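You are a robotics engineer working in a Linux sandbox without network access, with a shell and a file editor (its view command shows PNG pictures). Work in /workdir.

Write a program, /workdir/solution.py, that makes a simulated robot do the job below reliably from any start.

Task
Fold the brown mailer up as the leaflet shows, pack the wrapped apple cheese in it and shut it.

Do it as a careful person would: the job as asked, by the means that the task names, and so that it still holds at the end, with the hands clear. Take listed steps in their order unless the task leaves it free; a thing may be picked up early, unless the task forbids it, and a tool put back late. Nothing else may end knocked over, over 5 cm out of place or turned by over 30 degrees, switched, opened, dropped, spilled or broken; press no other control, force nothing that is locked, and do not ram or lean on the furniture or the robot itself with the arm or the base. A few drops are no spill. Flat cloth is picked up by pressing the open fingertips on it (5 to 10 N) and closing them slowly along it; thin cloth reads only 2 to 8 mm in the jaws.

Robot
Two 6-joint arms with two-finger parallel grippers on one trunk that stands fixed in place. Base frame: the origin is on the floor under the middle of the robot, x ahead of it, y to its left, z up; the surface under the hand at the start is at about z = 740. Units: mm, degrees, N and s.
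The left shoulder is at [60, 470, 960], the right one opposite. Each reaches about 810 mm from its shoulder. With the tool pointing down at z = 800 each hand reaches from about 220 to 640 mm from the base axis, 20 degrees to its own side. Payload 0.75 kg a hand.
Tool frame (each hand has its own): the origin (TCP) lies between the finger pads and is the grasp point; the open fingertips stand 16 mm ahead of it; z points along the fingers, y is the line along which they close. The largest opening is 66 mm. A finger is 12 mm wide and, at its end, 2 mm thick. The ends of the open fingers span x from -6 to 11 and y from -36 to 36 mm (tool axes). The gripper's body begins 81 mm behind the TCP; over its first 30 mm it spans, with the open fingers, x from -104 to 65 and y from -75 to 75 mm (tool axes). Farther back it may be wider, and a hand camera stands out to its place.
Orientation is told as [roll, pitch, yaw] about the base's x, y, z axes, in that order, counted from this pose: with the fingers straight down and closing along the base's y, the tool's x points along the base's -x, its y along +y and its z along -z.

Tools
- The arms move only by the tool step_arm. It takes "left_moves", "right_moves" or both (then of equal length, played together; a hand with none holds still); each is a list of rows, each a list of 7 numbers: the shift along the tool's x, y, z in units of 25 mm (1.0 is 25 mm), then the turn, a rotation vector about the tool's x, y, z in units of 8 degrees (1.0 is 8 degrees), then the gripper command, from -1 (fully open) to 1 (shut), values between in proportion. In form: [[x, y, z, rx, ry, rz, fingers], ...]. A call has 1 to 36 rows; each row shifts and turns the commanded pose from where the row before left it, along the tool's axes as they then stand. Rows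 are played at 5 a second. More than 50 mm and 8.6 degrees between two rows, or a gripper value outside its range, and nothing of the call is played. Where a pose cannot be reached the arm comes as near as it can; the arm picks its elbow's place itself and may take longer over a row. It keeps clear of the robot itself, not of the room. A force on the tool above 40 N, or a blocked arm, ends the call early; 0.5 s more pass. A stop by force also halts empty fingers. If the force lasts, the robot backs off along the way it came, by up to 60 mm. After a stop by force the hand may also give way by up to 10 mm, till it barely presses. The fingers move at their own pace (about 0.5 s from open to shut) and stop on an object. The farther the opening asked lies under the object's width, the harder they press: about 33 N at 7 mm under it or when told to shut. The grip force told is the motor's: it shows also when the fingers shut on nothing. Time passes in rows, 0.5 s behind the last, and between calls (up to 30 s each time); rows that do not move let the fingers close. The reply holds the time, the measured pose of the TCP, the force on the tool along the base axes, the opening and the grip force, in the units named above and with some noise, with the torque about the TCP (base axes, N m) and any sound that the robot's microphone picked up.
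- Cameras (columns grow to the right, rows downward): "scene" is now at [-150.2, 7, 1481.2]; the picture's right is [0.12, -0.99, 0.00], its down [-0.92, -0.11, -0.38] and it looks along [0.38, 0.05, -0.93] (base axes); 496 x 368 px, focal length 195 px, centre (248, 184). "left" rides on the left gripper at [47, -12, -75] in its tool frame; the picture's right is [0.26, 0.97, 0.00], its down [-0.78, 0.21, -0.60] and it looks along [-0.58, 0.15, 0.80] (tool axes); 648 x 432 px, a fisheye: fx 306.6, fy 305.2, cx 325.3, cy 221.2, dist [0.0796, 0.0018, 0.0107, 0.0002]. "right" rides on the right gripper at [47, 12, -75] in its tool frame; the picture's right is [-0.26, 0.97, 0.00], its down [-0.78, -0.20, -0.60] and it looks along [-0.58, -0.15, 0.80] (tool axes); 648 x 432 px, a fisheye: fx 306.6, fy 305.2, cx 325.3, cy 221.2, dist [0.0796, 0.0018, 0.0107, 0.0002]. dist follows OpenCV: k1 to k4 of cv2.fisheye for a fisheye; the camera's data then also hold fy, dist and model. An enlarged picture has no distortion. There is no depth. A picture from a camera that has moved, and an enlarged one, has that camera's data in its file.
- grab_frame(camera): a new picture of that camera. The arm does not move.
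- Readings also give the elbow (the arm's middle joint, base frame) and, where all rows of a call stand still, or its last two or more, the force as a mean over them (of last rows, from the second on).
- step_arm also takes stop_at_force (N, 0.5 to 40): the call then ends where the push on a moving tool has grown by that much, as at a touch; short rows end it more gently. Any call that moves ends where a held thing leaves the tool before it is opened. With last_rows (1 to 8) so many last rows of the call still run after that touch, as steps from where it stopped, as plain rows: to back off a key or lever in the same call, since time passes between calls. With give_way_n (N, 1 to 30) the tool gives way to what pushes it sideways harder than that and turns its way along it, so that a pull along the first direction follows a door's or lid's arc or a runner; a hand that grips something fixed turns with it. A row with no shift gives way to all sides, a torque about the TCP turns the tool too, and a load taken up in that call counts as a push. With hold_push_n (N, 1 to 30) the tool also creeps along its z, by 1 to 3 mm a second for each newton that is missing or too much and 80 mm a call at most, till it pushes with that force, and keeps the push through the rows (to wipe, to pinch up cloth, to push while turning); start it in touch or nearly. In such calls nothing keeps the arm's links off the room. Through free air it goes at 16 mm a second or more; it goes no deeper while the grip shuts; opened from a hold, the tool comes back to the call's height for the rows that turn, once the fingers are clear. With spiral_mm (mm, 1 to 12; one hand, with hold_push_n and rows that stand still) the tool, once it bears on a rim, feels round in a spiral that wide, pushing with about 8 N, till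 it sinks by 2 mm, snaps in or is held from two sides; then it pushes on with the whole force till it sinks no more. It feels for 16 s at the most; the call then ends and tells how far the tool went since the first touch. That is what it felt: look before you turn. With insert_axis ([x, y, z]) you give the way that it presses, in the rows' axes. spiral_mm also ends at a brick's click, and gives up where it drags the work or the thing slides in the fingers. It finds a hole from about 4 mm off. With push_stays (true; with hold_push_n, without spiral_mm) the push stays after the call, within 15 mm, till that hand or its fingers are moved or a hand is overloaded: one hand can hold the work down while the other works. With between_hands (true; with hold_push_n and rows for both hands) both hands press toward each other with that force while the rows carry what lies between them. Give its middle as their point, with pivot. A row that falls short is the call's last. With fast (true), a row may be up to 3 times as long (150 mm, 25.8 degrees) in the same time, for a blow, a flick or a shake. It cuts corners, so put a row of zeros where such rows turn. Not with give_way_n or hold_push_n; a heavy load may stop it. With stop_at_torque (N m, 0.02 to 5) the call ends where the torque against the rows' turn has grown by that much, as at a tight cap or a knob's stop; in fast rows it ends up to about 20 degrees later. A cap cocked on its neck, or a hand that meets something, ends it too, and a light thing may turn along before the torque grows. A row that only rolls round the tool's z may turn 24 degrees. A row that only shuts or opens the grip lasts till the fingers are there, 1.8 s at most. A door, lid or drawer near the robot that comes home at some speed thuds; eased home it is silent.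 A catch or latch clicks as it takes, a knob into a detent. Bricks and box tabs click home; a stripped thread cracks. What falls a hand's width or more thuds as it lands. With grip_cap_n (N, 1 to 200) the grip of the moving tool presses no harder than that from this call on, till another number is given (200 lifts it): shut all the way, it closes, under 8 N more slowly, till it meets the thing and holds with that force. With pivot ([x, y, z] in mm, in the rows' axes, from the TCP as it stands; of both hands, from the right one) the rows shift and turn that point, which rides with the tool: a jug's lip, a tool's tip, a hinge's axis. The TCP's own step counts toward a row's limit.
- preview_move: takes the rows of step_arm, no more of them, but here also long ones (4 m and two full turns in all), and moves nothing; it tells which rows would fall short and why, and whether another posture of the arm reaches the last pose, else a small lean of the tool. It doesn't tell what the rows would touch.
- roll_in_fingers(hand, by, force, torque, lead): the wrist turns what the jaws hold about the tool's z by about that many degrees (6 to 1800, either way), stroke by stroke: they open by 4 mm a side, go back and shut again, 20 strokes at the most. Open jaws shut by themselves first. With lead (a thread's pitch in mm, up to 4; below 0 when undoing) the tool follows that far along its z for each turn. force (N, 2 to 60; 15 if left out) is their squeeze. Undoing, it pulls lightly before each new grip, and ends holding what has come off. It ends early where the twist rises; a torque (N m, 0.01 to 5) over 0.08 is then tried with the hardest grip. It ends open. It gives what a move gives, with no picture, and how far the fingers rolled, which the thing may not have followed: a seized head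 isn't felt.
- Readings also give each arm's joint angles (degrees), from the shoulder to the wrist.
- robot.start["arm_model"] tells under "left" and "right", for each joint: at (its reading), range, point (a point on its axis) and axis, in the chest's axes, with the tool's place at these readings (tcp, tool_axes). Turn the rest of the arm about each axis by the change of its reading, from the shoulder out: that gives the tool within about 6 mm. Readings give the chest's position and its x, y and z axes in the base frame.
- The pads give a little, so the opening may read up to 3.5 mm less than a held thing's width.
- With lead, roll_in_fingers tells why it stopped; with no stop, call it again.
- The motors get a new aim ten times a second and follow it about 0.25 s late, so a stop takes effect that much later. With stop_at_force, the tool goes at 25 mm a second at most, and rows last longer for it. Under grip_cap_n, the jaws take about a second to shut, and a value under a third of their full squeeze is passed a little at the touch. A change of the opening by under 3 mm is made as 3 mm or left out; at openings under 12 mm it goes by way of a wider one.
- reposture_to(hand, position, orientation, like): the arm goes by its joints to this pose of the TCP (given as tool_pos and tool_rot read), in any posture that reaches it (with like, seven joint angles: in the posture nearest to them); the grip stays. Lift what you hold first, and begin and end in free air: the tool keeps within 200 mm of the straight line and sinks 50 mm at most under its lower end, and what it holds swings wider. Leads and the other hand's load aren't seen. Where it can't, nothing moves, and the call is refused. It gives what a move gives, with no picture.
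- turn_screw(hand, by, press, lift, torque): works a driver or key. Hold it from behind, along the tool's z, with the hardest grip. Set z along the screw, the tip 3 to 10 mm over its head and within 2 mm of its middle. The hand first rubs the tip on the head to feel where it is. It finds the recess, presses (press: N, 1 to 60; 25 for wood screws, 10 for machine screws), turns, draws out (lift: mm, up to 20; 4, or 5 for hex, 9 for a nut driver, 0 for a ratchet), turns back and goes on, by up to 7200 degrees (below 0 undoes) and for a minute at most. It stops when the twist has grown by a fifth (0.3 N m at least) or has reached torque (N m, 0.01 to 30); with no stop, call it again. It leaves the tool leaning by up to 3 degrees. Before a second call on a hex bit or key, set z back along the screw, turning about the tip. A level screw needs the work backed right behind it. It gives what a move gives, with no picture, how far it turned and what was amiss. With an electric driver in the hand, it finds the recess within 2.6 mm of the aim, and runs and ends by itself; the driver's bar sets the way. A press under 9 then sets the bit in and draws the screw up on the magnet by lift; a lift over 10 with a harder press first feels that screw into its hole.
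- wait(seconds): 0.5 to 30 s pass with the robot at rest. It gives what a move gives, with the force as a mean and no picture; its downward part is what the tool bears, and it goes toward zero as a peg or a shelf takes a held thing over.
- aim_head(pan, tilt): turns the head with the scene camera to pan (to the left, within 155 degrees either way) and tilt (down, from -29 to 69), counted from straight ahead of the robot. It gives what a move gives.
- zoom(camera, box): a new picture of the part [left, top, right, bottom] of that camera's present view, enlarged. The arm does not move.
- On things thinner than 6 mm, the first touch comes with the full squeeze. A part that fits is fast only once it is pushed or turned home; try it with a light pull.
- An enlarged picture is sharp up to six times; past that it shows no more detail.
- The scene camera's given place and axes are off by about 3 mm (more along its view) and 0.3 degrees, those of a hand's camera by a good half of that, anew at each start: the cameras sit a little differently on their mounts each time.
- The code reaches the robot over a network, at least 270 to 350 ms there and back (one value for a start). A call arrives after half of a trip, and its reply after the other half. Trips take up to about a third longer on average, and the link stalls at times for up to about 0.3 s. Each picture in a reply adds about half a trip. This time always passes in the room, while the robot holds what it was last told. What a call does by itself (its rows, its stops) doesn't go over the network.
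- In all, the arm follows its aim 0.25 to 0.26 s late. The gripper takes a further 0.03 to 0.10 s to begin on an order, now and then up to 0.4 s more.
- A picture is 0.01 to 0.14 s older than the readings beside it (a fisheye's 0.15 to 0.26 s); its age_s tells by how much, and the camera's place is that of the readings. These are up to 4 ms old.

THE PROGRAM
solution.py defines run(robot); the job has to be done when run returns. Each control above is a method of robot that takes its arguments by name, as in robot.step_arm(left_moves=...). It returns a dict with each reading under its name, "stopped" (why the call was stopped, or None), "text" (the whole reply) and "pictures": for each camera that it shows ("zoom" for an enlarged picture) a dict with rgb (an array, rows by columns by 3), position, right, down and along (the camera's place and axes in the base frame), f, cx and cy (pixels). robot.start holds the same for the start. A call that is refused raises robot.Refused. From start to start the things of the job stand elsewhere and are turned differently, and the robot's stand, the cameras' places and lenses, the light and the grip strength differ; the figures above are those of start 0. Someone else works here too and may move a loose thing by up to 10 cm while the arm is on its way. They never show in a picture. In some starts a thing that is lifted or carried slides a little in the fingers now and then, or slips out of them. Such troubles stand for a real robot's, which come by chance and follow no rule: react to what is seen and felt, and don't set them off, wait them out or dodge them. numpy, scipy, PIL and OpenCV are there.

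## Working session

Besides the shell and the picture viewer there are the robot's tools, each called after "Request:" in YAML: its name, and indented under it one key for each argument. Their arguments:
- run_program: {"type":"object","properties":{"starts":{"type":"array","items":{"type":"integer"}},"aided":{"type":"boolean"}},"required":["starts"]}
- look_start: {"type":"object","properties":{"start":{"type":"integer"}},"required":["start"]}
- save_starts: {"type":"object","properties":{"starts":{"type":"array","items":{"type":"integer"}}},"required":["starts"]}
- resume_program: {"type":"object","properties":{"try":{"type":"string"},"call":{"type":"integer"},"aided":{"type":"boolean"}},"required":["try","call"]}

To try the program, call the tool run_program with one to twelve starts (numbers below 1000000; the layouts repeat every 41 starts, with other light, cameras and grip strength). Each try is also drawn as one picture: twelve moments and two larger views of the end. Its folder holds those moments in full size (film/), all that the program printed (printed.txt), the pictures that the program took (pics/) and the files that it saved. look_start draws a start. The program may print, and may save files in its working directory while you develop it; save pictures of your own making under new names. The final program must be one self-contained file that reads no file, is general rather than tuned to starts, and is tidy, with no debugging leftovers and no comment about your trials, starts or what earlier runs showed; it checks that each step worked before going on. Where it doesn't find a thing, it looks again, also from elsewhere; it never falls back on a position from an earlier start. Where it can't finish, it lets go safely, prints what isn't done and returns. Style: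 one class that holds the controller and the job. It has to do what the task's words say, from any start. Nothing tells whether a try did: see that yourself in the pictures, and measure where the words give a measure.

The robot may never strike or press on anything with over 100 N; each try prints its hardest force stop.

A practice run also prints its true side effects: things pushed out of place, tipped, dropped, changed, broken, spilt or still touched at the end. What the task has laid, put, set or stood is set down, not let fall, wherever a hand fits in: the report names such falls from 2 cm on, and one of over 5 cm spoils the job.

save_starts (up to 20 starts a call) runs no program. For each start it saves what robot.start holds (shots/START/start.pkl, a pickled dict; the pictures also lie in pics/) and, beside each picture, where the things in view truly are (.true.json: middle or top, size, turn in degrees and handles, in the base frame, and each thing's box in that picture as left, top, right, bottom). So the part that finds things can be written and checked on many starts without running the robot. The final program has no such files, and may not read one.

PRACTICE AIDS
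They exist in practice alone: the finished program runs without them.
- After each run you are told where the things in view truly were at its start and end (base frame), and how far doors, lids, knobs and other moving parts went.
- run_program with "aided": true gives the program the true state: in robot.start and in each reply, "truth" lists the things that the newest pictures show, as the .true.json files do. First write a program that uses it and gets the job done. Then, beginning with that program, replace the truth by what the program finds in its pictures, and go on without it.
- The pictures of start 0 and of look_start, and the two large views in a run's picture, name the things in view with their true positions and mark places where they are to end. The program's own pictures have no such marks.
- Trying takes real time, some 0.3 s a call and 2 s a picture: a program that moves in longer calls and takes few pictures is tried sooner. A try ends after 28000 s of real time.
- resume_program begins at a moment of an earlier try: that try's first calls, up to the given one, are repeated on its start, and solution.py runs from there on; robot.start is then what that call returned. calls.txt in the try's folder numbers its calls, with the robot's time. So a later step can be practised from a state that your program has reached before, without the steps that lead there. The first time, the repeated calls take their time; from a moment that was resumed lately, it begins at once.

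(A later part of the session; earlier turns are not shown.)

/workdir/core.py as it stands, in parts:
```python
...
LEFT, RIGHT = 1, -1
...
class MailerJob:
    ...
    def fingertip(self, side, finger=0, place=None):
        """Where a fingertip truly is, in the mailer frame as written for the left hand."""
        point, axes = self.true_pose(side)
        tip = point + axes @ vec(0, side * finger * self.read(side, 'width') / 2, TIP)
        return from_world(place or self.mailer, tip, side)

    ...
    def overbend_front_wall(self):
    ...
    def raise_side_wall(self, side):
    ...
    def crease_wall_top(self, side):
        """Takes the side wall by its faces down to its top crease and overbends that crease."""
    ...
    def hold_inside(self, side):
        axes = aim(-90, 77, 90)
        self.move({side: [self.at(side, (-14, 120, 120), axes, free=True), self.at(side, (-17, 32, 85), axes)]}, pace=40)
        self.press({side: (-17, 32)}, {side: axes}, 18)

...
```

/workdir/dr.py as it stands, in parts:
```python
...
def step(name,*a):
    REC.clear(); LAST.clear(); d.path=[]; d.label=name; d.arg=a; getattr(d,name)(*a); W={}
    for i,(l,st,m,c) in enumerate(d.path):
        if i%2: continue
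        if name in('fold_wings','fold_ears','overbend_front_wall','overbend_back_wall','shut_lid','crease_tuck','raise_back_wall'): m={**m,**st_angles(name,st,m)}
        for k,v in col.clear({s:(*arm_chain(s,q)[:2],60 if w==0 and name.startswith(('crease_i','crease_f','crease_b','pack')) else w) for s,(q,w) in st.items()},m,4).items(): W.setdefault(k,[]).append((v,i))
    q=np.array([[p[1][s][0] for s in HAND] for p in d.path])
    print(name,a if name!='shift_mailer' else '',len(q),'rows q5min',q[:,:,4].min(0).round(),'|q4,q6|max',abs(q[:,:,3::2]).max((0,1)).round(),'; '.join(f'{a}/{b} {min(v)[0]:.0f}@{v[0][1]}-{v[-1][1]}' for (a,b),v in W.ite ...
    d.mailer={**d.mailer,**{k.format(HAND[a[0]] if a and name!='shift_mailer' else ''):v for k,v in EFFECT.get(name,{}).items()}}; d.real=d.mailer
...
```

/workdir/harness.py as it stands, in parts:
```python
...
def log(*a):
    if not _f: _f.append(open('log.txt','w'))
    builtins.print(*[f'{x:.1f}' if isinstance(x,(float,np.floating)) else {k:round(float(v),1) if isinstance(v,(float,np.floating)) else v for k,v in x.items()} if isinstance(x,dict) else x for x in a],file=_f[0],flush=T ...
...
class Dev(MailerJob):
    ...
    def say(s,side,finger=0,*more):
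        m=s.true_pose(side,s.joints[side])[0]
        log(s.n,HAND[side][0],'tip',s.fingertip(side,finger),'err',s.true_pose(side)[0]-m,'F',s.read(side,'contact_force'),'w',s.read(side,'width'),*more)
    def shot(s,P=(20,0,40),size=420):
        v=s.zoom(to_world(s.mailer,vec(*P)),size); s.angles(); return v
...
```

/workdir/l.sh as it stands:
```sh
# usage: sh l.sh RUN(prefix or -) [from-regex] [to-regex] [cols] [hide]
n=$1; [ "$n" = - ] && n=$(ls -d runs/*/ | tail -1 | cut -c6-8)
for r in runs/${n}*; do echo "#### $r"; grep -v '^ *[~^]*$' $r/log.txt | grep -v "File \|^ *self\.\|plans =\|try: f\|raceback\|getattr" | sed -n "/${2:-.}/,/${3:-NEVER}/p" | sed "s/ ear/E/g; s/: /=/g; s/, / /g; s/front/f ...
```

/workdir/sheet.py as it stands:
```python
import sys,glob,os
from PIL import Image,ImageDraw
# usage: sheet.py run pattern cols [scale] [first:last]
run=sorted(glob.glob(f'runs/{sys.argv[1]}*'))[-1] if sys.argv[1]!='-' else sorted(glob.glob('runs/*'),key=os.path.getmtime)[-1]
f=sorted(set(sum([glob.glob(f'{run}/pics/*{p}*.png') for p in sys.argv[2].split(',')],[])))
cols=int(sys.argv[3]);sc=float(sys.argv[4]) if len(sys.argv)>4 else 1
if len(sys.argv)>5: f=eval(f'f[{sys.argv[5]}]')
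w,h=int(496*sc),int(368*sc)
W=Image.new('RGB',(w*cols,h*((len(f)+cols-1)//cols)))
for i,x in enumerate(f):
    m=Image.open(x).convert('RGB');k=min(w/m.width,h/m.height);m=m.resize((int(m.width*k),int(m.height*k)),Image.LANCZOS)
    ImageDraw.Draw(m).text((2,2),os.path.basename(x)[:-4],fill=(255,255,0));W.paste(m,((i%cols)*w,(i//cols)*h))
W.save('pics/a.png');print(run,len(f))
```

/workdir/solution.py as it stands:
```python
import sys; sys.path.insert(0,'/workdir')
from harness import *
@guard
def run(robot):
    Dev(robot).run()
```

```bash
cd /workdir && for r in 0 12 29; do echo "## $r"; sed -n '/>> overbend_front_wall/,/^==/p' runs/062_start$r/log.txt | head -12 | cut -c1-200; done; sed -n 226,243p runs/062_start29/calls.txt | cut -c1-260
```

```text
## 0
>> overbend_front_wall
239 l tip [-12.2  56.9  26.5] err [ 1.1 -7.9  8.4] F [-7.5  3.5 17.5] w 17.9 [-11.1  44.1  39. ]
   ang 240 {Lfront ear: -54, Linner: 20, Lback ear: 22, front: 156, Rfront ear: -61, Rinner: 20, back: 39} [402.0, 9.0, 741.0] 0.0 0
   ang 246 {Lfront ear: -23, Linner: 20, Lback ear: 22, front: 92, Rfront ear: -34, Rinner: 20, back: 39} [402.0, 9.0, 742.0] 0.0 0
== overbend_front_wall : call 247 t 428.8 402.7 4.5 -0.2
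## 12
>> overbend_front_wall
   ! 231 stopped in row 19 (left hand): the force on the tool passed its limit at 40 N (the readings are from after the stop); the commanded pose is now the measured one
overbend front wall was cut short: stopped in row 19 (left hand): the force on the tool passed its limit at 40 N (the readings are from after the stop); the commanded pose is now the measured one
   ang 242 {Rinner: 17, back: 39, Linner: 17, front: 79, Lfront ear: -14, Lback ear: 22, Rfront ear: -14} [440.0, 12.0, 742.0] -12.0 0
== overbend_front_wall : call 243 t 405.0 439.0 5.2 -11.6
>> overbend_front_wall
   ! 313 stopped in row 2 (right hand): the force on the tool passed its limit at 40 N (the readings are from after the stop); the commanded pose is now the measured one
overbend front wall was cut short: stopped in row 2 (right hand): the force on the tool passed its limit at 40 N (the readings are from after the stop); the commanded pose is now the measured one
   ang 321 {Rback ear: -13, Rinner: 16, Rlid wing: 6, back: 76, lid: 33, Linner: 18, front: 70, Lfront ear: -14, Lback ear: -20, Rfront ear: -14} [398.0, 64.0, 742.0] 27.0 0
== overbend_front_wall : call 322 t 564.2 396.9 57.5 26.8
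>> overbend_front_wall
376 l tip [-5.8 72.1 17.4] err [ 7.3  6.9 -0.3] F [-7.4  8.6 14.8] w 18.9 [-4.1 58.4 30.4]
## 29
>> overbend_front_wall
   ! 240 stopped in row 15 (right hand): the force on the tool passed its limit at 40 N (the readings are from after the stop); the commanded pose is now the measured one
overbend front wall was cut short: stopped in row 15 (right hand): the force on the tool passed its limit at 40 N (the readings are from after the stop); the commanded pose is now the measured one
   ang 250 {Lfront ear: 6, Linner: 21, Lback ear: 22, front: 63, back: 40, Rinner: 21} [438.0, 0.0, 742.0] -12.0 0
== overbend_front_wall : call 251 t 410.2 430.3 -1.3 -11.8
>> overbend_front_wall
   ! 278 stopped in row 14 (left hand): the force on the tool passed its limit at 40 N (the readings are from after the stop); the commanded pose is now the measured one
overbend front wall was cut short: stopped in row 14 (left hand): the force on the tool passed its limit at 40 N (the readings are from after the stop); the commanded pose is now the measured one
   ang 289 {Lfront ear: -10, Linner: 20, Rfront ear: -14, Lback ear: 22, front: 77, back: 40, Rinner: 21} [457.0, -5.0, 741.0] -20.0 0
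== overbend_front_wall : call 290 t 474.8 448.2 -6.7 -19.6
>> overbend_front_wall
405 l tip [-6.5 73.5  6.2] err [  6.9   7.2 -11. ] F [-2.9  0.6  0.9] w 20.3 [-4.7 58.6 19.8]
226 368.0 s zoom
227 369.5 s wait
228 374.3 s step_arm
229 375.6 s step_arm
230 376.6 s step_arm
231 377.6 s step_arm
232 378.6 s step_arm
233 379.9 s step_arm
234 381.3 s step_arm
235 384.8 s step_arm
236 385.9 s step_arm
237 386.9 s step_arm
238 387.9 s step_arm
239 390.8 s step_arm
240 394.6 s step_arm
241 396.2 s step_arm
242 397.7 s step_arm
243 399.1 s step_arm
```

```bash
cd /workdir && ls runs/062_start29/pics | sed -n 28,48p | tr '\n' ' '; ls runs/062_start29/ | tr '\n' ' '; ls runs/062_start29/film | head -20
```

```text
039_scene.png 040_zoom.json 040_zoom.png 042_scene.json 042_scene.png 043_zoom.json 043_zoom.png 044_left.json 044_left.png 064_scene.json 064_scene.png 065_zoom.json 065_zoom.png 068_scene.json 068_scene.png 069_zoom.json 069_zoom.png 070_left.json 070_left.png 071_right.json 071_right.png calls.txt film film.png log.txt look117.pkl look134.pkl look149.pkl look166.pkl look192.pkl look209.pkl look226.pkl look250.pkl look267.pkl look289.pkl look309.pkl look328.pkl look347.pkl look366.pkl look390.pkl look412.pkl look429.pkl look455.pkl look477.pkl look501.pkl pics printed.txt snap118.pkl snap135.pkl snap150.pkl snap167.pkl snap193.pkl snap210.pkl snap227.pkl snap251.pkl snap268.pkl snap290.pkl snap31.pkl snap310.pkl snap329.pkl snap348.pkl snap367.pkl snap391.pkl snap413.pkl snap430.pkl snap456.pkl snap478.pkl snap502.pkl snap8.pkl snap90.pkl solution.py 00_0s.png
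01_34s.png
02_59s.png
03_96s.png
04_132s.png
05_204s.png
06_292s.png
07_406s.png
08_504s.png
09_640s.png
10_766s.png
11_932s.png
```

```bash
cd /workdir && cat col.py && sed -i "s/,m,4).items()/,m,MARGIN).items()/; s/^REC=\[\]/REC=[]; import os; MARGIN=float(os.environ.get('M',4))/" dr.py && M=16 python3 dr.py 304 | grep overbend | cut -c1-900
```

```text
"""approximate clearance checker (dev)"""
from core import *
from scipy.spatial import cKDTree
from scipy.ndimage import distance_transform_edt
DT=[distance_transform_edt(s==0)/2 for s in STENCILS]
def box(x,y,z,h=6):
    g=np.stack(np.meshgrid(*[np.linspace(a,b,2+int(abs(b-a)/h)) for a,b in(x,y,z)],indexing='ij'),-1)
    m=np.ones(g.shape[:3],bool); m[1:-1,1:-1,1:-1]=0; return g[m]
def parts(side,w):
    P={}
    for f in(1,-1):
        pts=[box((-6-.3*d,6+.3*d),(f*w/2,f*(w/2+2+.4*min(d,72))),(16-d,16-d),4) for d in np.arange(0,92,3.)]
        pts=np.concatenate(pts); n=f*side
        P[f'tip{n:+d}']=pts[pts[:,2]>0]; P[f'fin{n:+d}']=pts[pts[:,2]<=0]
    P['rail']=np.r_[box((-18,18),(-75,75),(-77,-97)),box((-32,32),(-45,45),(-77,-111))]
    P['d405']=np.r_[box((-104,-58),(-22,22),(-81,-125)),box((-60,-30),(-12,12),(-100,-125))]
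    P['eye']=box((38,65),(-12*side-9,-12*side+9),(-68,-100))
    P['body']=box((-32,32),(-32,32),(-111,-235),8)
    return P
def cloud(side,p,R,w,q=None):
    P={k:p+v@R.T for k,v in parts(side,w).items()}
    q=arm_joints(side,p,R) if q is None else q
    if q is not None:
        o=arm_chain(side,q)[2]; a,b=o[2],o[3]; u=(b-a)/300; v=np.cross(u,(0,0,1)); v/=np.linalg.norm(v); n=np.cross(u,v)
        P['arm']=np.array([a+u*t+28*(v*np.cos(k)+n*np.sin(k)) for t in range(0,301,15) for k in np.arange(0,6.28,.6)])
    return P
def clear(poses,mailer,lim=8,skip=('tip',)):
    """poses: side->(point,axes,opening)"""
    C={s:cloud(s,*v) for s,v in poses.items()}; out={}
    A,O=panel_frames(mailer)
    for s,P in C.items():
        for k,pts in P.items():
            n=HAND[s][0]+'.'+k
            if not k.startswith(skip):
                out[n,'table']=pts[:,2].min()-TABLE
                for i,name in enumerate(PANELS):
                    l=(pts-O[i])@A[i]; c=np.clip(np.round((l[:,:2]+STENCIL_ORIGIN)*2),0,vec(*STENCIL_SIZE)-1).astype(int)
                    out[n,name]=np.hypot(DT[i][c[:,0],c[:,1]],l[:,2]).min()-HALF
            out[n,'plate']=np.hypot(np.maximum(pts[:,0]-180,0),np.maximum(abs(pts[:,2]-814)-19,0)).min()
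    if len(C)==2:
        for k,a in C[LEFT].items():
            t=cKDTree(a)
            for j,b in C[RIGHT].items(): out['l.'+k,'r.'+j]=t.query(b,distance_upper_bound=30)[0].min()-8
    return {k:v for k,v in out.items() if v<lim}
def sweep(items,lim=8):
    """items: (tag,{side:waypoint},mailer) -> worst clearances"""
    worst={}; qs={}
    for tag,ways,m in items:
        for s,w in ways.items():
            q=arm_joints(s,w['point'],w['axes'])
            if q is None: print('UNREACHABLE',tag,HAND[s])
            else: qs.setdefault(s,[]).append(q)
        for k,v in clear({s:(w['point'],w['axes'],w['opening']) for s,w in ways.items()},m,lim).items():
            worst.setdefault(k,[]).append((v,tag))
    print('  ',{HAND[s][0]:f'q5 {np.min(q,0)[4]:.0f}..{np.max(q,0)[4]:.0f} q4 {np.min(q,0)[3]:.0f}..{np.max(q,0)[3]:.0f} q6 {np.min(q,0)[5]:.0f}..{np.max(q,0)[5]:.0f}' for s,q in qs.items()})
    print('  ','; '.join(f'{a}/{b} {min(v)[0]:.0f}@{v[0][1]}'+(f'-{v[-1][1]}' if len(v)>1 else '') for (a,b),v in worst.items()))
class J(MailerJob):
    def __init__(s,x=330): s.mailer={'x':x,'y':0,'heading':0}
overbend_front_wall () 116 rows q5min [24. 35.] |q4,q6|max [147.  91.] r.fin-1/table 13@22-96; r.fin+1/table 13@22-96; l.fin+1/table 6@36-46; l.rail/table 9@38-44; l.eye/front 15@52-52; l.rail/front 14@54-78; r.rail/front 6@58-76; r.d405/front 14@60-74; r.body/front 14@60-74; r.eye/front 14@62-70
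overbend_back_wall () 125 rows q5min [49. 38.] |q4,q6|max [ 87. 138.] r.fin-1/table 12@20-106; r.fin+1/table 12@20-106; l.rail/table 8@38-44; l.eye/table 12@38-44; l.rail/left wing 7@48-80; l.d405/left wing 14@50-80; r.d405/right wing 2@64-76
```

```bash
cd /workdir && cat > solution.py <<'E'
import sys; sys.path.insert(0,'/workdir')
from harness import *
class D(Dev):
    def move(s,ways,pace=25,**o):
        if len(ways)==1 and len(list(ways.values())[0])>12 and s.split:
            side,way=list(ways.items())[0]
            for i in range(0,len(way),3):
                Dev.move(s,{side:way[i:i+3]},pace,**o); s.say(LEFT,1); s.say(RIGHT,0); s.shot(size=420)
            s.split=False
        else: Dev.move(s,ways,pace,**o)
@guard
def run(robot):
    d=D(robot,'062_start29'); d.split=True; d.overbend_front_wall()
E
```

```text
(no output)
```

Request:
resume_program:
  try: "062_start29"
  call: 227
  aided: true

```text
start 29: the program ran to its end; ended at 440 s after 33 calls; force stops 0; side effects: none; picture: runs/063_start29/film.png
truly, at the start (base frame, mm): brown mailer middle [410.0, 317.0, 741.0], turned -55.0 degrees; wrapped apple cheese middle [360.0, -72.0, 756.0], turned -91.0 degrees; brown mailer inside top [413.0, 319.0, 743.0], turned -55.0 degrees; brown mailer left front ear middle [265.0, 366.0, 741.0], turned to -0.0 degrees (shut 90.0, open 0.0); brown mailer left wall top middle [316.0, 453.0, 741.0], turned to 0.0 degrees (shut 90.0, open 0.0); brown mailer left outer wall middle [336.0, 424.0, 741.0], turned to 0.0 degrees (shut 90.0, open 0.0); brown mailer left inner wall middle [297.0, 481.0, 741.0], turned to 0.0 degrees (shut 90.0, open 0.0); brown mailer right front ear middle [404.0, 164.0, 741.0], turned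 to -0.0 degrees (shut 90.0, open 0.0); brown mailer left back ear middle [416.0, 470.0, 741.0], turned to 0.0 degrees (shut 90.0, open 0.0); brown mailer front wall middle [333.0, 265.0, 741.0], turned to 0.0 degrees (shut 90.0, open 0.0); brown mailer back wall middle [486.0, 370.0, 741.0], turned to -0.0 degrees (shut 90.0, open 0.0); brown mailer right wall top middle [503.0, 181.0, 741.0], turned to 0.0 degrees (shut 90.0, open 0.0); brown mailer right outer wall middle [483.0, 210.0, 741.0], turned to 0.0 degrees (shut 90.0, open 0.0); brown mailer right inner wall middle [523.0, 153.0, 741.0], turned to 0.0 degrees (shut 90.0, open 0.0); brown mailer left lid wing middle [500.0, 513.0, 741.0], turned to 0.0 degrees (shut 90.0, open 0.0); brown mailer lid middle [562.0, 422.0, 741.0], turned to 0.0 degrees (shut 90.0, open 0.0)
truly, at the end (base frame, mm): brown mailer middle [401.0, 6.0, 742.0], turned -89.0 degrees; wrapped apple cheese middle [594.0, -244.0, 756.0], turned -90.0 degrees; brown mailer inside top [405.0, 6.0, 743.0], turned -89.0 degrees; brown mailer right inner wall middle [404.0, -191.0, 753.0], turned to 21.1 degrees (shut 90.0, open 0.0); brown mailer left inner wall middle [398.0, 203.0, 753.0], turned to 20.7 degrees (shut 90.0, open 0.0); brown mailer right wall top middle [403.0, -159.0, 742.0], turned to 0.1 degrees (shut 90.0, open 0.0); brown mailer left wall top middle [398.0, 171.0, 742.0], turned to 1.2 degrees (shut 90.0, open 0.0); brown mailer left outer wall middle [399.0, 136.0, 742.0], turned to 0.0 degrees (shut 90.0, open 0.0); brown mailer right outer wall middle [403.0, -124.0, 742.0], turned to 0.0 degrees (shut 90.0, open 0.0); brown mailer left front ear middle [328.0, 126.0, 772.0], turned to -22.0 degrees (shut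 90.0, open 0.0); brown mailer right front ear middle [327.0, -113.0, 772.0], turned to -32.6 degrees (shut 90.0, open 0.0); brown mailer left back ear middle [477.0, 128.0, 769.0], turned to 22.1 degrees (shut 90.0, open 0.0); brown mailer right back ear middle [487.0, -115.0, 761.0], turned to 0.1 degrees (shut 90.0, open 0.0); brown mailer left lid wing middle [556.0, 119.0, 820.0], turned to 0.1 degrees (shut 90.0, open 0.0); brown mailer right lid wing middle [560.0, -102.0, 820.0], turned to 0.1 degrees (shut 90.0, open 0.0); brown mailer front wall middle [340.0, 5.0, 773.0], turned to 92.0 degrees (shut 90.0, open 0.0)
truly, parts that move: brown mailer left front ear turns from 90 (shut) to 0 (open) degrees: -0 at the start, -50.8 to 25.4 on the way, -22 at the end; brown mailer left wall top turns from 90 (shut) to 0 (open) degrees: 0 at the start, -0.3 to 1.7 on the way, 1.2 at the end; brown mailer left outer wall turns from 90 (shut) to 0 (open) degrees: 0 at the start, -2.1 to 0 on the way, 0 at the end; brown mailer left inner wall turns from 90 (shut) to 0 (open) degrees: 0 at the start, 0 to 47 on the way, 20.7 at the end; brown mailer right front ear turns from 90 (shut) to 0 (open) degrees: -0 at the start, -58.6 to -0 on the way, -32.6 at the end; brown mailer left back ear turns from 90 (shut) to 0 (open) degrees: 0 at the start, 0 to 47.5 on the way, 22.1 at the end; brown mailer front wall turns from 90 (shut) to 0 (open) degrees: 0 at the start, 0 to 154.9 on the way, 92 at the end; brown mailer back wall turns from 90 (shut) to 0 (open) degrees: -0 at the start, -0 to 89.1 on the way, 39.7 at the end
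```

```bash
cd /workdir && sh l.sh 063 . NEVER 170 && python3 sheet.py 063 zoom 4 0.8
```

```text
#### runs/063_start29
resumed at call 227 369.5 369.5
240 l [-102.7 69.8 25.3] err [1.4 3.3 -4.2] F [-2. 1.7 -11.1] w 66.0
240 r [36.1 -6.6 9.4] err [0.9 0.3 0.4] F [-4.8 -6.4 24.2] w 21.8
 ang 241 {LfE=25 Lin=21 LbE=22 f=41 b=40 Rin=21} [400.0 6.0 742.0] 1.0 0
242 l [-84.5 70.9 41.5] err [5.6 4.7 -2.2] F [-3.7 2.6 -8.4] w 43.9
242 r [36.1 -6.6 9.4] err [0.9 0.3 0.4] F [-2.8 -4.5 23.9] w 21.8
 ang 243 {LfE=18 Lin=21 LbE=22 f=73 b=40 Rin=21} [400.0 6.0 742.0] 1.0 0
244 l [-60.3 68. 55.9] err [10.1 2.3 4.3] F [-5.1 0.4 -1.7] w 21.8
244 r [36.1 -6.5 9.3] err [0.9 0.1 0.3] F [-4.4 -4.8 23.1] w 21.8
 ang 245 {LfE=9 Lin=21 LbE=22 f=96 b=40 Rin=21} [400.0 6.0 741.0] 1.0 0
246 l [-39.5 68.7 55.1] err [9.9 3.6 3.5] F [-9.5 3.8 5.4] w 18.5
246 r [35.7 -6.4 9.3] err [0.6 0.1 0.3] F [-5.6 -6.8 25.9] w 21.8
 ang 247 {LfE=8 Ltop=2 Lout=-2 Lin=21 LbE=22 f=113 b=40 Rin=21} [400.0 6.0 742.0] 1.0 0
248 l [-19.2 72.9 42.6] err [10.8 7.5 0.5] F [-9.5 6.4 7.8] w 18.5
248 r [36.3 -6.6 8.8] err [1.1 0.3 -0.2] F [-3.4 -4.8 24.9] w 21.8
 ang 249 {LfE=-4 Lin=21 RfE=-5 LbE=22 f=138 b=40 Rin=21} [400.0 6.0 741.0] 1.0 0
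250 l [-12.1 64.4 30.3] err [4.1 -1.2 5.8] F [-8.8 6.2 14.7] w 19.8
250 r [36.3 -6.6 8.8] err [1.1 0.3 -0.2] F [-3.5 -5.1 24.8] w 21.8
 ang 251 {LfE=-50 Lin=21 RfE=-51 LbE=22 f=153 b=40 Rin=21} [400.0 6.0 741.0] 1.0 0
252 l [-10.1 61.8 28.4] err [3.3 -3.4 10.7] F [-10.6 8.9 24.6] w 19.2
252 r [36.3 -6.4 8.6] err [1.1 0.1 -0.3] F [-3.1 -4.1 24.3] w 21.8
 ang 253 {LfE=-50 Lin=21 RfE=-57 LbE=22 f=155 b=40 Rin=21} [400.0 6.0 741.0] 1.0 0
254 l [-9.3 60.7 28.2] err [4.1 -4.5 10.5] F [-9.1 6.3 22.1] w 19.2 [-7.9 47.1 41.7]
 ang 255 {LfE=-51 Lin=21 RfE=-59 LbE=22 f=155 b=40 Rin=21} [401.0 6.0 741.0] 1.0 0
runs/063_start29 8
```

View /workdir/pics/a.png

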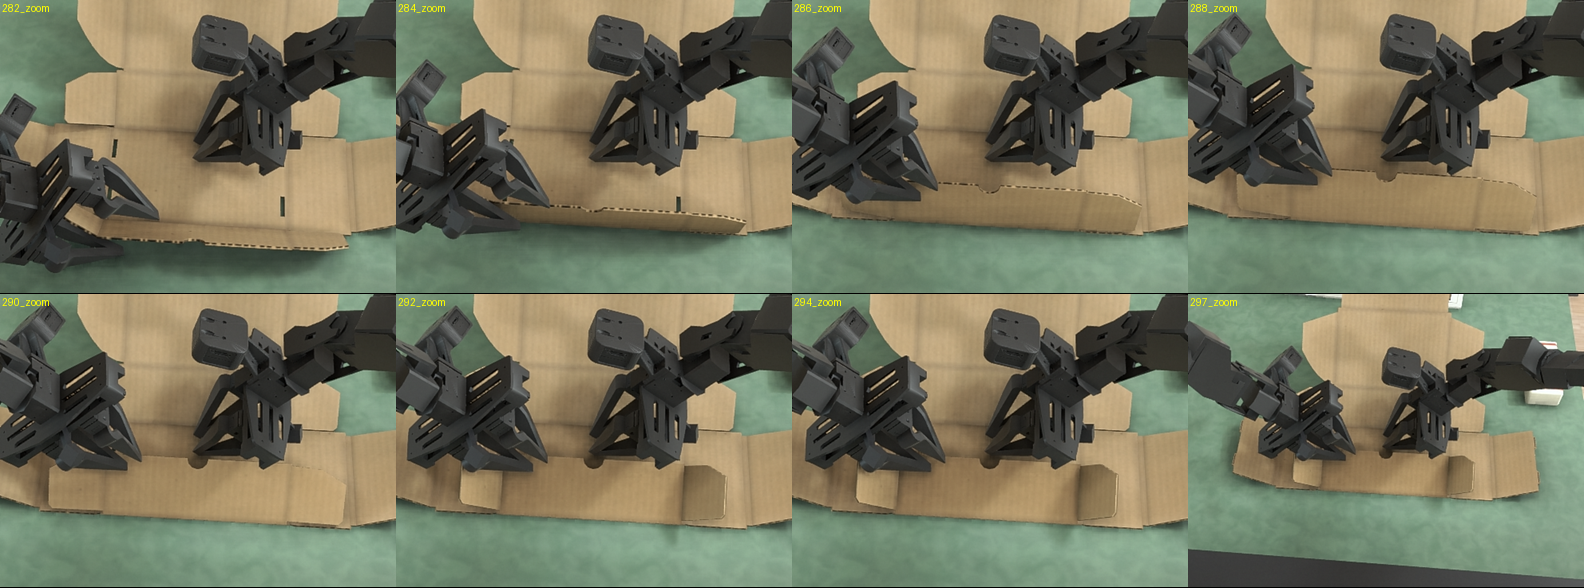

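```bash
cd /workdir && sh l.sh 062_start0 '>> fold_side_wall -1' '>> pack' 150 1 | head -40; sed -n 314,331p runs/062_start0/calls.txt | tr '\n' ';'
```

```text
#### runs/062_start0
>> fold_side_wall -1
323 r [-12.3 73.5 110.4] err [-2.4 3.3 0.5] F [-5.9 -6.3 1.4] w 65.5 [-12.8 34.9 163.3]
 ang 324 {f=85 b=81 } [405.0 7.0 741.0] -1.0 0
 ! 329 stopped in row 1 (right hand)=FORCE at 40 N 
fold side wall was cut short=stopped in row 1 (right hand)=FORCE at 40 N 
 ang 340 {f=85 b=81 } [407.0 17.0 741.0] -1.0 0
== fold_side_wall =call 341 t 667.9 407.7 12.6 -0.8
>> fold_side_wall -1
352 r [-11.8 74.2 109.5] err [-1.9 2.9 -0.4] F [-5.7 -5.7 2.] w 65.9 [-12.3 35.6 162.9]
 ang 353 {f=85 b=81 } [407.0 17.0 741.0] -1.0 0
360 r [-14.2 138.8 47.3] err [1.8 1.7 1.6] F [-5.9 -6.6 4.7] w 2.3 [-14.2 141. 46.7]
 ang 361 {f=85 b=81 } [407.0 17.0 741.0] -1.0 0
362 r [-14.3 159.5 10.9] err [1.6 -0.2 -0.7] F [-6.3 -9.3 6.1] w 2.7 [-14.3 161.8 12.4]
 ang 363 {f=85 b=81 } [407.0 17.0 741.0] -1.0 0
 ang 367 {f=85 b=81 } [407.0 17.0 741.0] -1.0 0
370 r [-27.7 99.7 31.2] err [3.3 1.4 3.6] F [-4.3 -7.5 5.4] w 46.4 [-27.6 54.8 42.9]
 ang 371 {f=85 b=82 } [407.0 17.0 741.0] -1.0 0
374 r [-30.3 95. 26.6] err [0.6 6.5 6.8] F [6.2 9.7 1.6] w 20.3 [-30.5 74.7 25.9]
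 ang 375 {f=85 b=84 } [405.0 22.0 741.0] 0.0 0
377 r [-29.9 97.6 10.7] err [1.1 -0.5 -1.3] F [-1.7 -1.7 3.7] w 8.2 [-29.9 89.4 10.8]
 ang 378 {f=85 b=85 } [405.0 19.0 742.0] 0.0 0
 ! 380 ['heard=click click']
382 r [-32.4 108.1 9.7] err [-1.2 -3.1 -2.3] F [5.3 7. -3.9] w 23.8 [-32.2 84.3 9.5]
 ang 383 {f=88 b=88 } [404.0 16.0 741.0] -1.0 0
 ang 386 {f=88 b=88 } [404.0 16.0 741.0] -1.0 0
== fold_side_wall heard=click click=call 387 t 768.2 404.9 10.9 -1.0
>> fold_side_wall 1
398 l [-9.8 74.2 110.5] err [0. -3.4 0.4] F [-4.9 5.1 1.9] w 65.9 [-10.1 35.2 163.6]
 ang 399 {f=88 b=88 } [404.0 16.0 741.0] -1.0 0
404 l [-13.2 137.2 47.5] err [2.7 -2.8 1.7] F [-4.4 5.2 7.2] w 3.5 [-13.1 140.6 46.7]
 ang 405 {f=88 b=88 } [404.0 16.0 741.0] -1.0 0
406 l [-12.9 160.5 11.4] err [3.1 1.1 -0.3] F [-3.4 6.9 7.3] w 2.7 [-12.9 162.8 12.9]
 ang 407 {f=88 b=88 } [404.0 16.0 741.0] -1.0 0
 ang 411 {f=88 b=88 } [404.0 16.0 741.0] -1.0 0
414 l [-28.2 100.8 29.9] err [2.9 -0.7 2.4] F [-4.7 7.9 3.1] w 47.2 [-28.1 55.1 41.9]
 ang 415 {f=88 b=88 } [404.0 16.0 741.0] -1.0 0
418 l [-29.7 93.5 28.6] err [0.9 -8.3 8.8] F [3.5 -7.6 1.7] w 21.1 [-29.8 72.4 28.]
 ang 419 {f=88 b=88 } [403.0 9.0 741.0] -1.0 0
421 l [-29.8 98.1 10.9] err [1.2 1. -1.] F [0.3 0.8 6.3] w 8.2 [-29.7 89.9 11.]
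314 607.0 s wait;315 614.2 s step_arm;316 616.3 s step_arm;317 617.3 s step_arm;318 618.3 s step_arm;319 619.5 s step_arm;320 621.0 s step_arm;321 623.6 s step_arm;322 629.9 s step_arm;323 632.2 s wait;324 632.5 s zoom;325 636.5 s step_arm;326 643.4 s step_arm;327 645.5 s step_arm;328 647.7 s step_arm;329 648.9 s step_arm;330 650.6 s step_arm;331 652.0 s step_arm;
```

```bash
cd /workdir && cat > solution.py <<'E'
import sys; sys.path.insert(0,'/workdir')
from harness import *
class D(Dev):
    watch=False
    def play(s,plans,*a,**o):
        try: Dev.play(s,plans,*a,**o)
        finally:
            if s.watch:
                for side in plans: s.say(side,1,s.fingertip(side,-1))
                s.shot((0,-100,50),size=420)
@guard
def run(robot):
    d=D(robot,'062_start0'); d.hold_inside(LEFT); d.raise_side_wall(RIGHT); d.shot((0,-100,50),size=420); d.watch=True; d.crease_wall_top(RIGHT)
E
```

```text
(no output)
```

Request:
resume_program:
  try: "062_start0"
  call: 314
  aided: true

```text
start 0: the program ran to its end; ended at 672 s after 37 calls; force stops 0; side effects: parcel box is still touched; picture: runs/064_start0/film.png
truly, at the start (base frame, mm): brown mailer middle [370.0, 352.0, 741.0], turned -73.0 degrees; wrapped apple cheese middle [352.0, -80.0, 756.0], turned -90.0 degrees; brown mailer inside top [374.0, 353.0, 743.0], turned -73.0 degrees; brown mailer left outer wall middle [332.0, 477.0, 741.0], turned to 0.0 degrees (shut 90.0, open 0.0); brown mailer left wall top middle [322.0, 510.0, 741.0], turned to 0.0 degrees (shut 90.0, open 0.0); brown mailer left front ear middle [247.0, 443.0, 741.0], turned to -0.0 degrees (shut 90.0, open 0.0); brown mailer left inner wall middle [312.0, 543.0, 741.0], turned to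 0.0 degrees (shut 90.0, open 0.0); brown mailer left back ear middle [422.0, 496.0, 741.0], turned to 0.0 degrees (shut 90.0, open 0.0); brown mailer front wall middle [281.0, 325.0, 741.0], turned to 0.0 degrees (shut 90.0, open 0.0); brown mailer right front ear middle [318.0, 208.0, 741.0], turned to -0.0 degrees (shut 90.0, open 0.0); brown mailer right inner wall middle [428.0, 162.0, 741.0], turned to 0.0 degrees (shut 90.0, open 0.0); brown mailer back wall middle [459.0, 379.0, 741.0], turned to -0.0 degrees (shut 90.0, open 0.0); brown mailer right wall top middle [418.0, 195.0, 741.0], turned to 0.0 degrees (shut 90.0, open 0.0); brown mailer left lid wing middle [515.0, 512.0, 741.0], turned to 0.0 degrees (shut 90.0, open 0.0); brown mailer right outer wall middle [408.0, 228.0, 741.0], turned to 0.0 degrees (shut 90.0, open 0.0); brown mailer lid middle [546.0, 406.0, 741.0], turned to 0.0 degrees (shut 90.0, open 0.0)
truly, at the end (base frame, mm): brown mailer middle [405.0, 7.0, 741.0], turned -91.0 degrees; wrapped apple cheese middle [513.0, -247.0, 756.0], turned -100.0 degrees; brown mailer inside top [409.0, 7.0, 743.0], turned -91.0 degrees; brown mailer front wall middle [341.0, 8.0, 773.0], turned to 85.5 degrees (shut 90.0, open 0.0); brown mailer left front ear middle [369.0, 104.0, 774.0], turned to 86.7 degrees (shut 90.0, open 0.0); brown mailer left back ear middle [445.0, 101.0, 776.0], turned to 90.8 degrees (shut 90.0, open 0.0); brown mailer back wall middle [471.0, 6.0, 773.0], turned to 80.9 degrees (shut 90.0, open 0.0); brown mailer left outer wall middle [406.0, 137.0, 742.0], turned to 0.0 degrees (shut 90.0, open 0.0); brown mailer right inner wall middle [403.0, -137.0, 813.0], turned to 17.5 degrees (shut 90.0, open 0.0);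 brown mailer left wall top middle [407.0, 172.0, 742.0], turned to 0.1 degrees (shut 90.0, open 0.0); brown mailer right front ear middle [367.0, -89.0, 774.0], turned to 87.1 degrees (shut 90.0, open 0.0); brown mailer right back ear middle [442.0, -88.0, 776.0], turned to 90.1 degrees (shut 90.0, open 0.0); brown mailer right wall top middle [403.0, -144.0, 780.0], turned to 53.1 degrees (shut 90.0, open 0.0); brown mailer lid middle [484.0, 6.0, 863.0], turned to 1.1 degrees (shut 90.0, open 0.0); brown mailer right lid wing middle [483.0, -105.0, 864.0], turned to 0.1 degrees (shut 90.0, open 0.0); brown mailer right outer wall middle [403.0, -118.0, 759.0], turned to 33.3 degrees (shut 90.0, open 0.0)
truly, parts that move: brown mailer left outer wall turns from 90 (shut) to 0 (open) degrees: 0 at the start, -0.5 to 0.1 on the way, 0 at the end; brown mailer left wall top turns from 90 (shut) to 0 (open) degrees: 0 at the start, -0.5 to 2.1 on the way, 0.1 at the end; brown mailer left front ear turns from 90 (shut) to 0 (open) degrees: -0 at the start, -54.2 to 149.5 on the way, 86.7 at the end; brown mailer left inner wall turns from 90 (shut) to 0 (open) degrees: 0 at the start, 0 to 48.5 on the way, 19.1 at the end; brown mailer left back ear turns from 90 (shut) to 0 (open) degrees: 0 at the start, -52.8 to 156.5 on the way, 90.8 at the end; brown mailer front wall turns from 90 (shut) to 0 (open) degrees: 0 at the start, 0 to 155.6 on the way, 85.5 at the end; brown mailer right front ear turns from 90 (shut) to 0 (open) degrees: -0 at the start, -60.9 to 149.9 on the way, 87.1 at the end; brown mailer right inner wall turns from 90 (shut) to 0 (open) degrees: 0 at the start, 0 to 47.2 on the way, 17.5 at the end
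```

```bash
cd /workdir && sh l.sh 064 . NEVER 190 && python3 sheet.py 064 zoom 3 0.9 :6
```

```text
#### runs/064_start0
resumed at call 314 607.0 607.0
324 r [-12.3 73.3 111.2] err [-2.4 3.3 1.3] F [-5.9 -5.4 1.6] w 65.5 [-12.8 35. 164.4]
 ang 325 {LfE=87 Lin=19 LbE=91 f=85 RfE=89 Rin=35 b=81 Rtop=8 Rout=85 RbE=90} [405.0 7.0 741.0] -1.0 0
 ang 327 {LfE=87 Lin=19 LbE=91 f=85 RfE=87 Rin=22 b=81 Rout=44 RbE=90} [405.0 7.0 741.0] -1.0 0
328 r [-17.1 139.5 138.1] err [-1. 0. 0.2] F [-5.5 -4.7 0.6] w 56.6 [-17. 194.4 124.4]
 ang 329 {LfE=87 Lin=19 LbE=91 f=85 RfE=87 Rin=22 b=81 Rout=44 RbE=90} [405.0 7.0 741.0] -1.0 0
330 r [-16.4 116.4 66.6] err [-0.4 1.1 1.1] F [-6.5 -5.4 3.] w 56.6 [-16.4 171.3 52.7]
 ang 331 {LfE=87 Lin=19 LbE=91 f=85 RfE=87 Rin=22 b=81 Rout=44 RbE=90} [405.0 7.0 741.0] -1.0 0
332 r [-17.4 116.7 65.2] err [-1.3 0.9 -0.2] F [-6.1 -5.9 1.2] w 56.6 [-17.4 171.6 51.5]
 ang 333 {LfE=87 Lin=19 LbE=91 f=85 RfE=87 Rin=22 b=81 Rout=44 RbE=90} [405.0 7.0 741.0] -1.0 0
334 r [-18.3 117.3 62.3] err [-2.2 0.3 -3.2] F [2.7 1.7 2.2] w 56.6 [-18.1 172.1 48.4]
 ang 335 {LfE=87 Lin=19 LbE=91 f=85 RfE=87 Rin=22 b=81 Rout=44 RbE=90} [405.0 7.0 741.0] -1.0 0
336 r [-18.1 116.5 64.9] err [-1.7 1. -0.5] F [-5.3 -3.9 0.1] w 56.6 [-17.7 171.4 51.1]
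 ang 337 {LfE=87 Lin=19 LbE=91 f=85 RfE=87 Rin=22 b=81 Rout=44 RbE=90} [405.0 7.0 741.0] -1.0 0
338 r [-14. 132. 49.1] err [1.9 2.5 1.9] F [-2.4 -2.6 3.1] w 14.4 [-13.9 146. 45.5]
 ang 339 {LfE=87 Lin=19 LbE=91 f=85 RfE=87 Rin=23 b=81 Rtop=2 Rout=48 RbE=90} [405.0 7.0 741.0] -1.0 0
340 r [-13.8 137.1 49.2] err [2.1 3.3 3.4] F [-5.5 -6.1 3.9] w 2.3 [-13.8 139.4 48.6]
 ang 341 {LfE=87 Lin=19 LbE=91 f=85 RfE=87 Rin=12 b=81 Rtop=18 Rout=51 RbE=90} [405.0 7.0 741.0] -1.0 0
341 r [-13.8 137.1 49.2] err [2.1 3.3 3.4] F [-5.5 -6.1 3.9] w 2.3 [-13.8 139.4 48.6]
 ang 342 {LfE=87 Lin=19 LbE=91 f=85 RfE=87 Rin=12 b=81 Rtop=18 Rout=51 RbE=90} [405.0 7.0 741.0] -1.0 0
343 r [-14.2 159.2 12.6] err [1.8 0.1 1.] F [-3.1 -7.9 6.6] w 2.7 [-14.2 161.5 14.1]
 ang 344 {LfE=87 Lin=19 LbE=91 f=85 RfE=88 Rin=24 b=81 Rtop=94 Rout=10 RbE=90} [405.0 7.0 741.0] -1.0 0
344 r [-14.2 159.2 12.6] err [1.8 0.1 1.] F [-3.1 -7.9 6.6] w 2.7 [-14.2 161.5 14.1]
 ang 345 {LfE=87 Lin=19 LbE=91 f=85 RfE=88 Rin=24 b=81 Rtop=94 Rout=10 RbE=90} [405.0 7.0 741.0] -1.0 0
346 r [-14.6 145.7 40.8] err [1.4 0.1 -1.9] F [10.5 11.4 -2.1] w 2.3 [-14.6 147.8 41.6]
 ang 347 {LfE=87 Lin=19 LbE=91 f=86 RfE=87 Rin=12 b=81 Rtop=64 Rout=39 RbE=90} [405.0 7.0 741.0] -1.0 0
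348 r [-15.7 137.5 38.2] err [0.3 -2. -0.8] F [6.4 6.2 -4.] w 24.2 [-15.7 160.2 46.4]
 ang 349 {LfE=87 Lin=19 LbE=91 f=86 RfE=87 Rin=17 b=81 Rtop=53 Rout=33 RbE=90} [405.0 7.0 741.0] -1.0 0
350 r [-16.2 203.8 151.6] err [-0.2 -0.6 -0.4] F [7.5 4.8 -1.2] w 24.2 [-16.2 227.6 147.5]
 ang 351 {LfE=87 Lin=19 LbE=91 f=86 RfE=87 Rin=18 b=81 Rtop=53 Rout=33 RbE=90} [405.0 7.0 741.0] -1.0 0
runs/064_start0 6
```

View /workdir/pics/a.png

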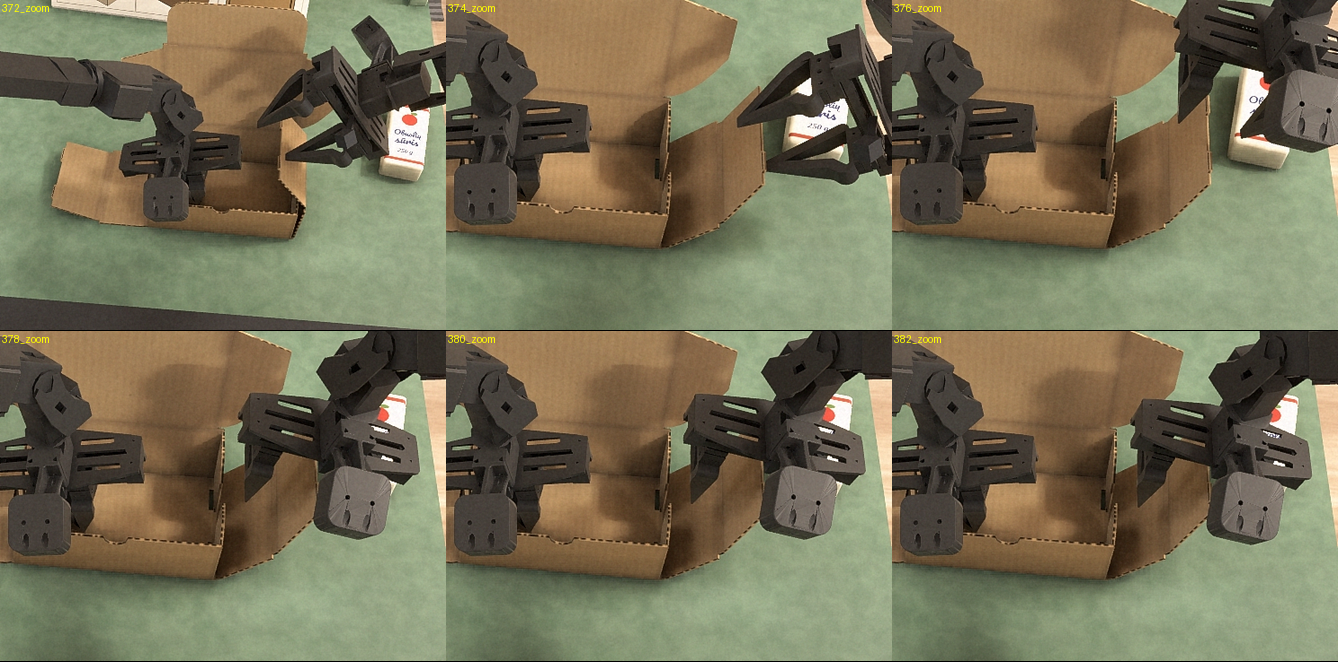

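```bash
cd /workdir && cat > solution.py <<'E'
import sys; sys.path.insert(0,'/workdir')
from harness import *
@guard
def run(robot):
    d=Dev(robot,'062_start0'); d.readings=robot.start; log(robot.start['text'][:1500]); d.say(RIGHT,1,d.fingertip(RIGHT,-1)); d.shot((0,-100,50),size=520)
E
```

```text
(no output)
```

Request:
resume_program:
  try: "062_start0"
  call: 327
  aided: true

```text
start 0: the program ran to its end; ended at 646 s after 1 calls; force stops 0; side effects: parcel box is still touched; picture: runs/065_start0/film.png
truly, at the start (base frame, mm): brown mailer middle [370.0, 352.0, 741.0], turned -73.0 degrees; wrapped apple cheese middle [352.0, -80.0, 756.0], turned -90.0 degrees; brown mailer inside top [374.0, 353.0, 743.0], turned -73.0 degrees; brown mailer left outer wall middle [332.0, 477.0, 741.0], turned to 0.0 degrees (shut 90.0, open 0.0); brown mailer left wall top middle [322.0, 510.0, 741.0], turned to 0.0 degrees (shut 90.0, open 0.0); brown mailer left front ear middle [247.0, 443.0, 741.0], turned to -0.0 degrees (shut 90.0, open 0.0); brown mailer left inner wall middle [312.0, 543.0, 741.0], turned to 0.0 degrees (shut 90.0, open 0.0); brown mailer left back ear middle [422.0, 496.0, 741.0], turned to 0.0 degrees (shut 90.0, open 0.0); brown mailer front wall middle [281.0, 325.0, 741.0], turned to 0.0 degrees (shut 90.0, open 0.0); brown mailer right front ear middle [318.0, 208.0, 741.0], turned to -0.0 degrees (shut 90.0, open 0.0); brown mailer right inner wall middle [428.0, 162.0, 741.0], turned to 0.0 degrees (shut 90.0, open 0.0); brown mailer back wall middle [459.0, 379.0, 741.0], turned to -0.0 degrees (shut 90.0, open 0.0); brown mailer right wall top middle [418.0, 195.0, 741.0], turned to 0.0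 degrees (shut 90.0, open 0.0); brown mailer left lid wing middle [515.0, 512.0, 741.0], turned to 0.0 degrees (shut 90.0, open 0.0); brown mailer right outer wall middle [408.0, 228.0, 741.0], turned to 0.0 degrees (shut 90.0, open 0.0); brown mailer lid middle [546.0, 406.0, 741.0], turned to 0.0 degrees (shut 90.0, open 0.0)
truly, at the end (base frame, mm): brown mailer middle [405.0, 7.0, 741.0], turned -91.0 degrees; wrapped apple cheese middle [513.0, -247.0, 756.0], turned -100.0 degrees; brown mailer inside top [409.0, 7.0, 743.0], turned -91.0 degrees; brown mailer right inner wall middle [403.0, -152.0, 819.0], turned to 22.4 degrees (shut 90.0, open 0.0); brown mailer right wall top middle [403.0, -139.0, 788.0], turned to 1.4 degrees (shut 90.0, open 0.0); brown mailer front wall middle [341.0, 8.0, 773.0], turned to 85.4 degrees (shut 90.0, open 0.0); brown mailer right outer wall middle [403.0, -114.0, 764.0], turned to 44.5 degrees (shut 90.0, open 0.0); brown mailer left front ear middle [369.0, 104.0, 774.0], turned to 86.7 degrees (shut 90.0, open 0.0); brown mailer right front ear middle [367.0, -89.0, 774.0], turned to 87.1 degrees (shut 90.0, open 0.0); brown mailer left back ear middle [445.0, 101.0, 776.0], turned to 90.8 degrees (shut 90.0, open 0.0); brown mailer right back ear middle [442.0, -88.0, 776.0], turned to 90.2 degrees (shut 90.0, open 0.0); brown mailer back wall middle [471.0, 6.0, 773.0], turned to 80.9 degrees (shut 90.0, open 0.0); brown mailer left outer wall middle [406.0, 137.0, 741.0], turned to 0.0 degrees (shut 90.0, open 0.0); brown mailer right lid wing middle [483.0, -104.0, 864.0], turned to 0.1 degrees (shut 90.0, open 0.0); brown mailer left wall top middle [407.0, 172.0, 742.0], turned to 0.1 degrees (shut 90.0, open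 0.0); brown mailer lid middle [484.0, 6.0, 863.0], turned to 1.1 degrees (shut 90.0, open 0.0)
truly, parts that move: brown mailer left outer wall turns from 90 (shut) to 0 (open) degrees: 0 at the start, 0 to 0 on the way, 0 at the end; brown mailer left wall top turns from 90 (shut) to 0 (open) degrees: 0 at the start, 0 to 0.1 on the way, 0.1 at the end; brown mailer left front ear turns from 90 (shut) to 0 (open) degrees: -0 at the start, -0 to 86.7 on the way, 86.7 at the end; brown mailer left inner wall turns from 90 (shut) to 0 (open) degrees: 0 at the start, 0 to 19.1 on the way, 19.1 at the end; brown mailer left back ear turns from 90 (shut) to 0 (open) degrees: 0 at the start, 0 to 90.8 on the way, 90.8 at the end; brown mailer front wall turns from 90 (shut) to 0 (open) degrees: 0 at the start, 0 to 85.4 on the way, 85.4 at the end; brown mailer right front ear turns from 90 (shut) to 0 (open) degrees: -0 at the start, -0 to 88.8 on the way, 87.1 at the end; brown mailer right inner wall turns from 90 (shut) to 0 (open) degrees: 0 at the start, 0 to 35.9 on the way, 22.4 at the end
```

```bash
cd /workdir && cut -c1-250 runs/065*/log.txt | grep -v "^truth\|chest\|head\|elbow\|torque" && python3 sheet.py 065 zoom 1 1.3 :6
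```

```text
resumed at call 341 667.9 645.5
time_s: 645.5
left_tool_pos: [383.4, 34.4, 761.8]
left_tool_rot: [16.1, 1.2, -176.5]
left_contact_force: [0.9, 1.3, 24.8]
left_width: 0.0
left_grip_force: 25.3
left_joint angles: [50.3, 44.6, 0.0, 81.7, 13.0, 40.6, -135.3]
right_tool_pos: [388.8, -143.3, 818.6]
right_tool_rot: [-15.8, -2.6, 173.3]
right_contact_force: [-6.2, -5.8, 2.3]
right_width: 56.6
right_grip_force: 0.0
right_joint angles: [39.4, 27.9, 0.0, 100.5, 18.7, 43.3, -146.3]
right joints allow a turn about the tool's z of: [320.0, -30.0]
341 r tip [-18.2 126.6  66. ] err [-14.9 136.5 -53.3] F [-6.2 -5.8  2.3] w 56.6 [-18.1 181.4  52. ]
   ang 342 {Lfront ear: 87, Linner: 19, Lback ear: 91, front: 85, Rfront ear: 87, Rinner: 22, back: 81, Router: 44, Rback ear: 90} [405.0, 7.0, 741.0] -1.0 0
runs/065_start0 1
```

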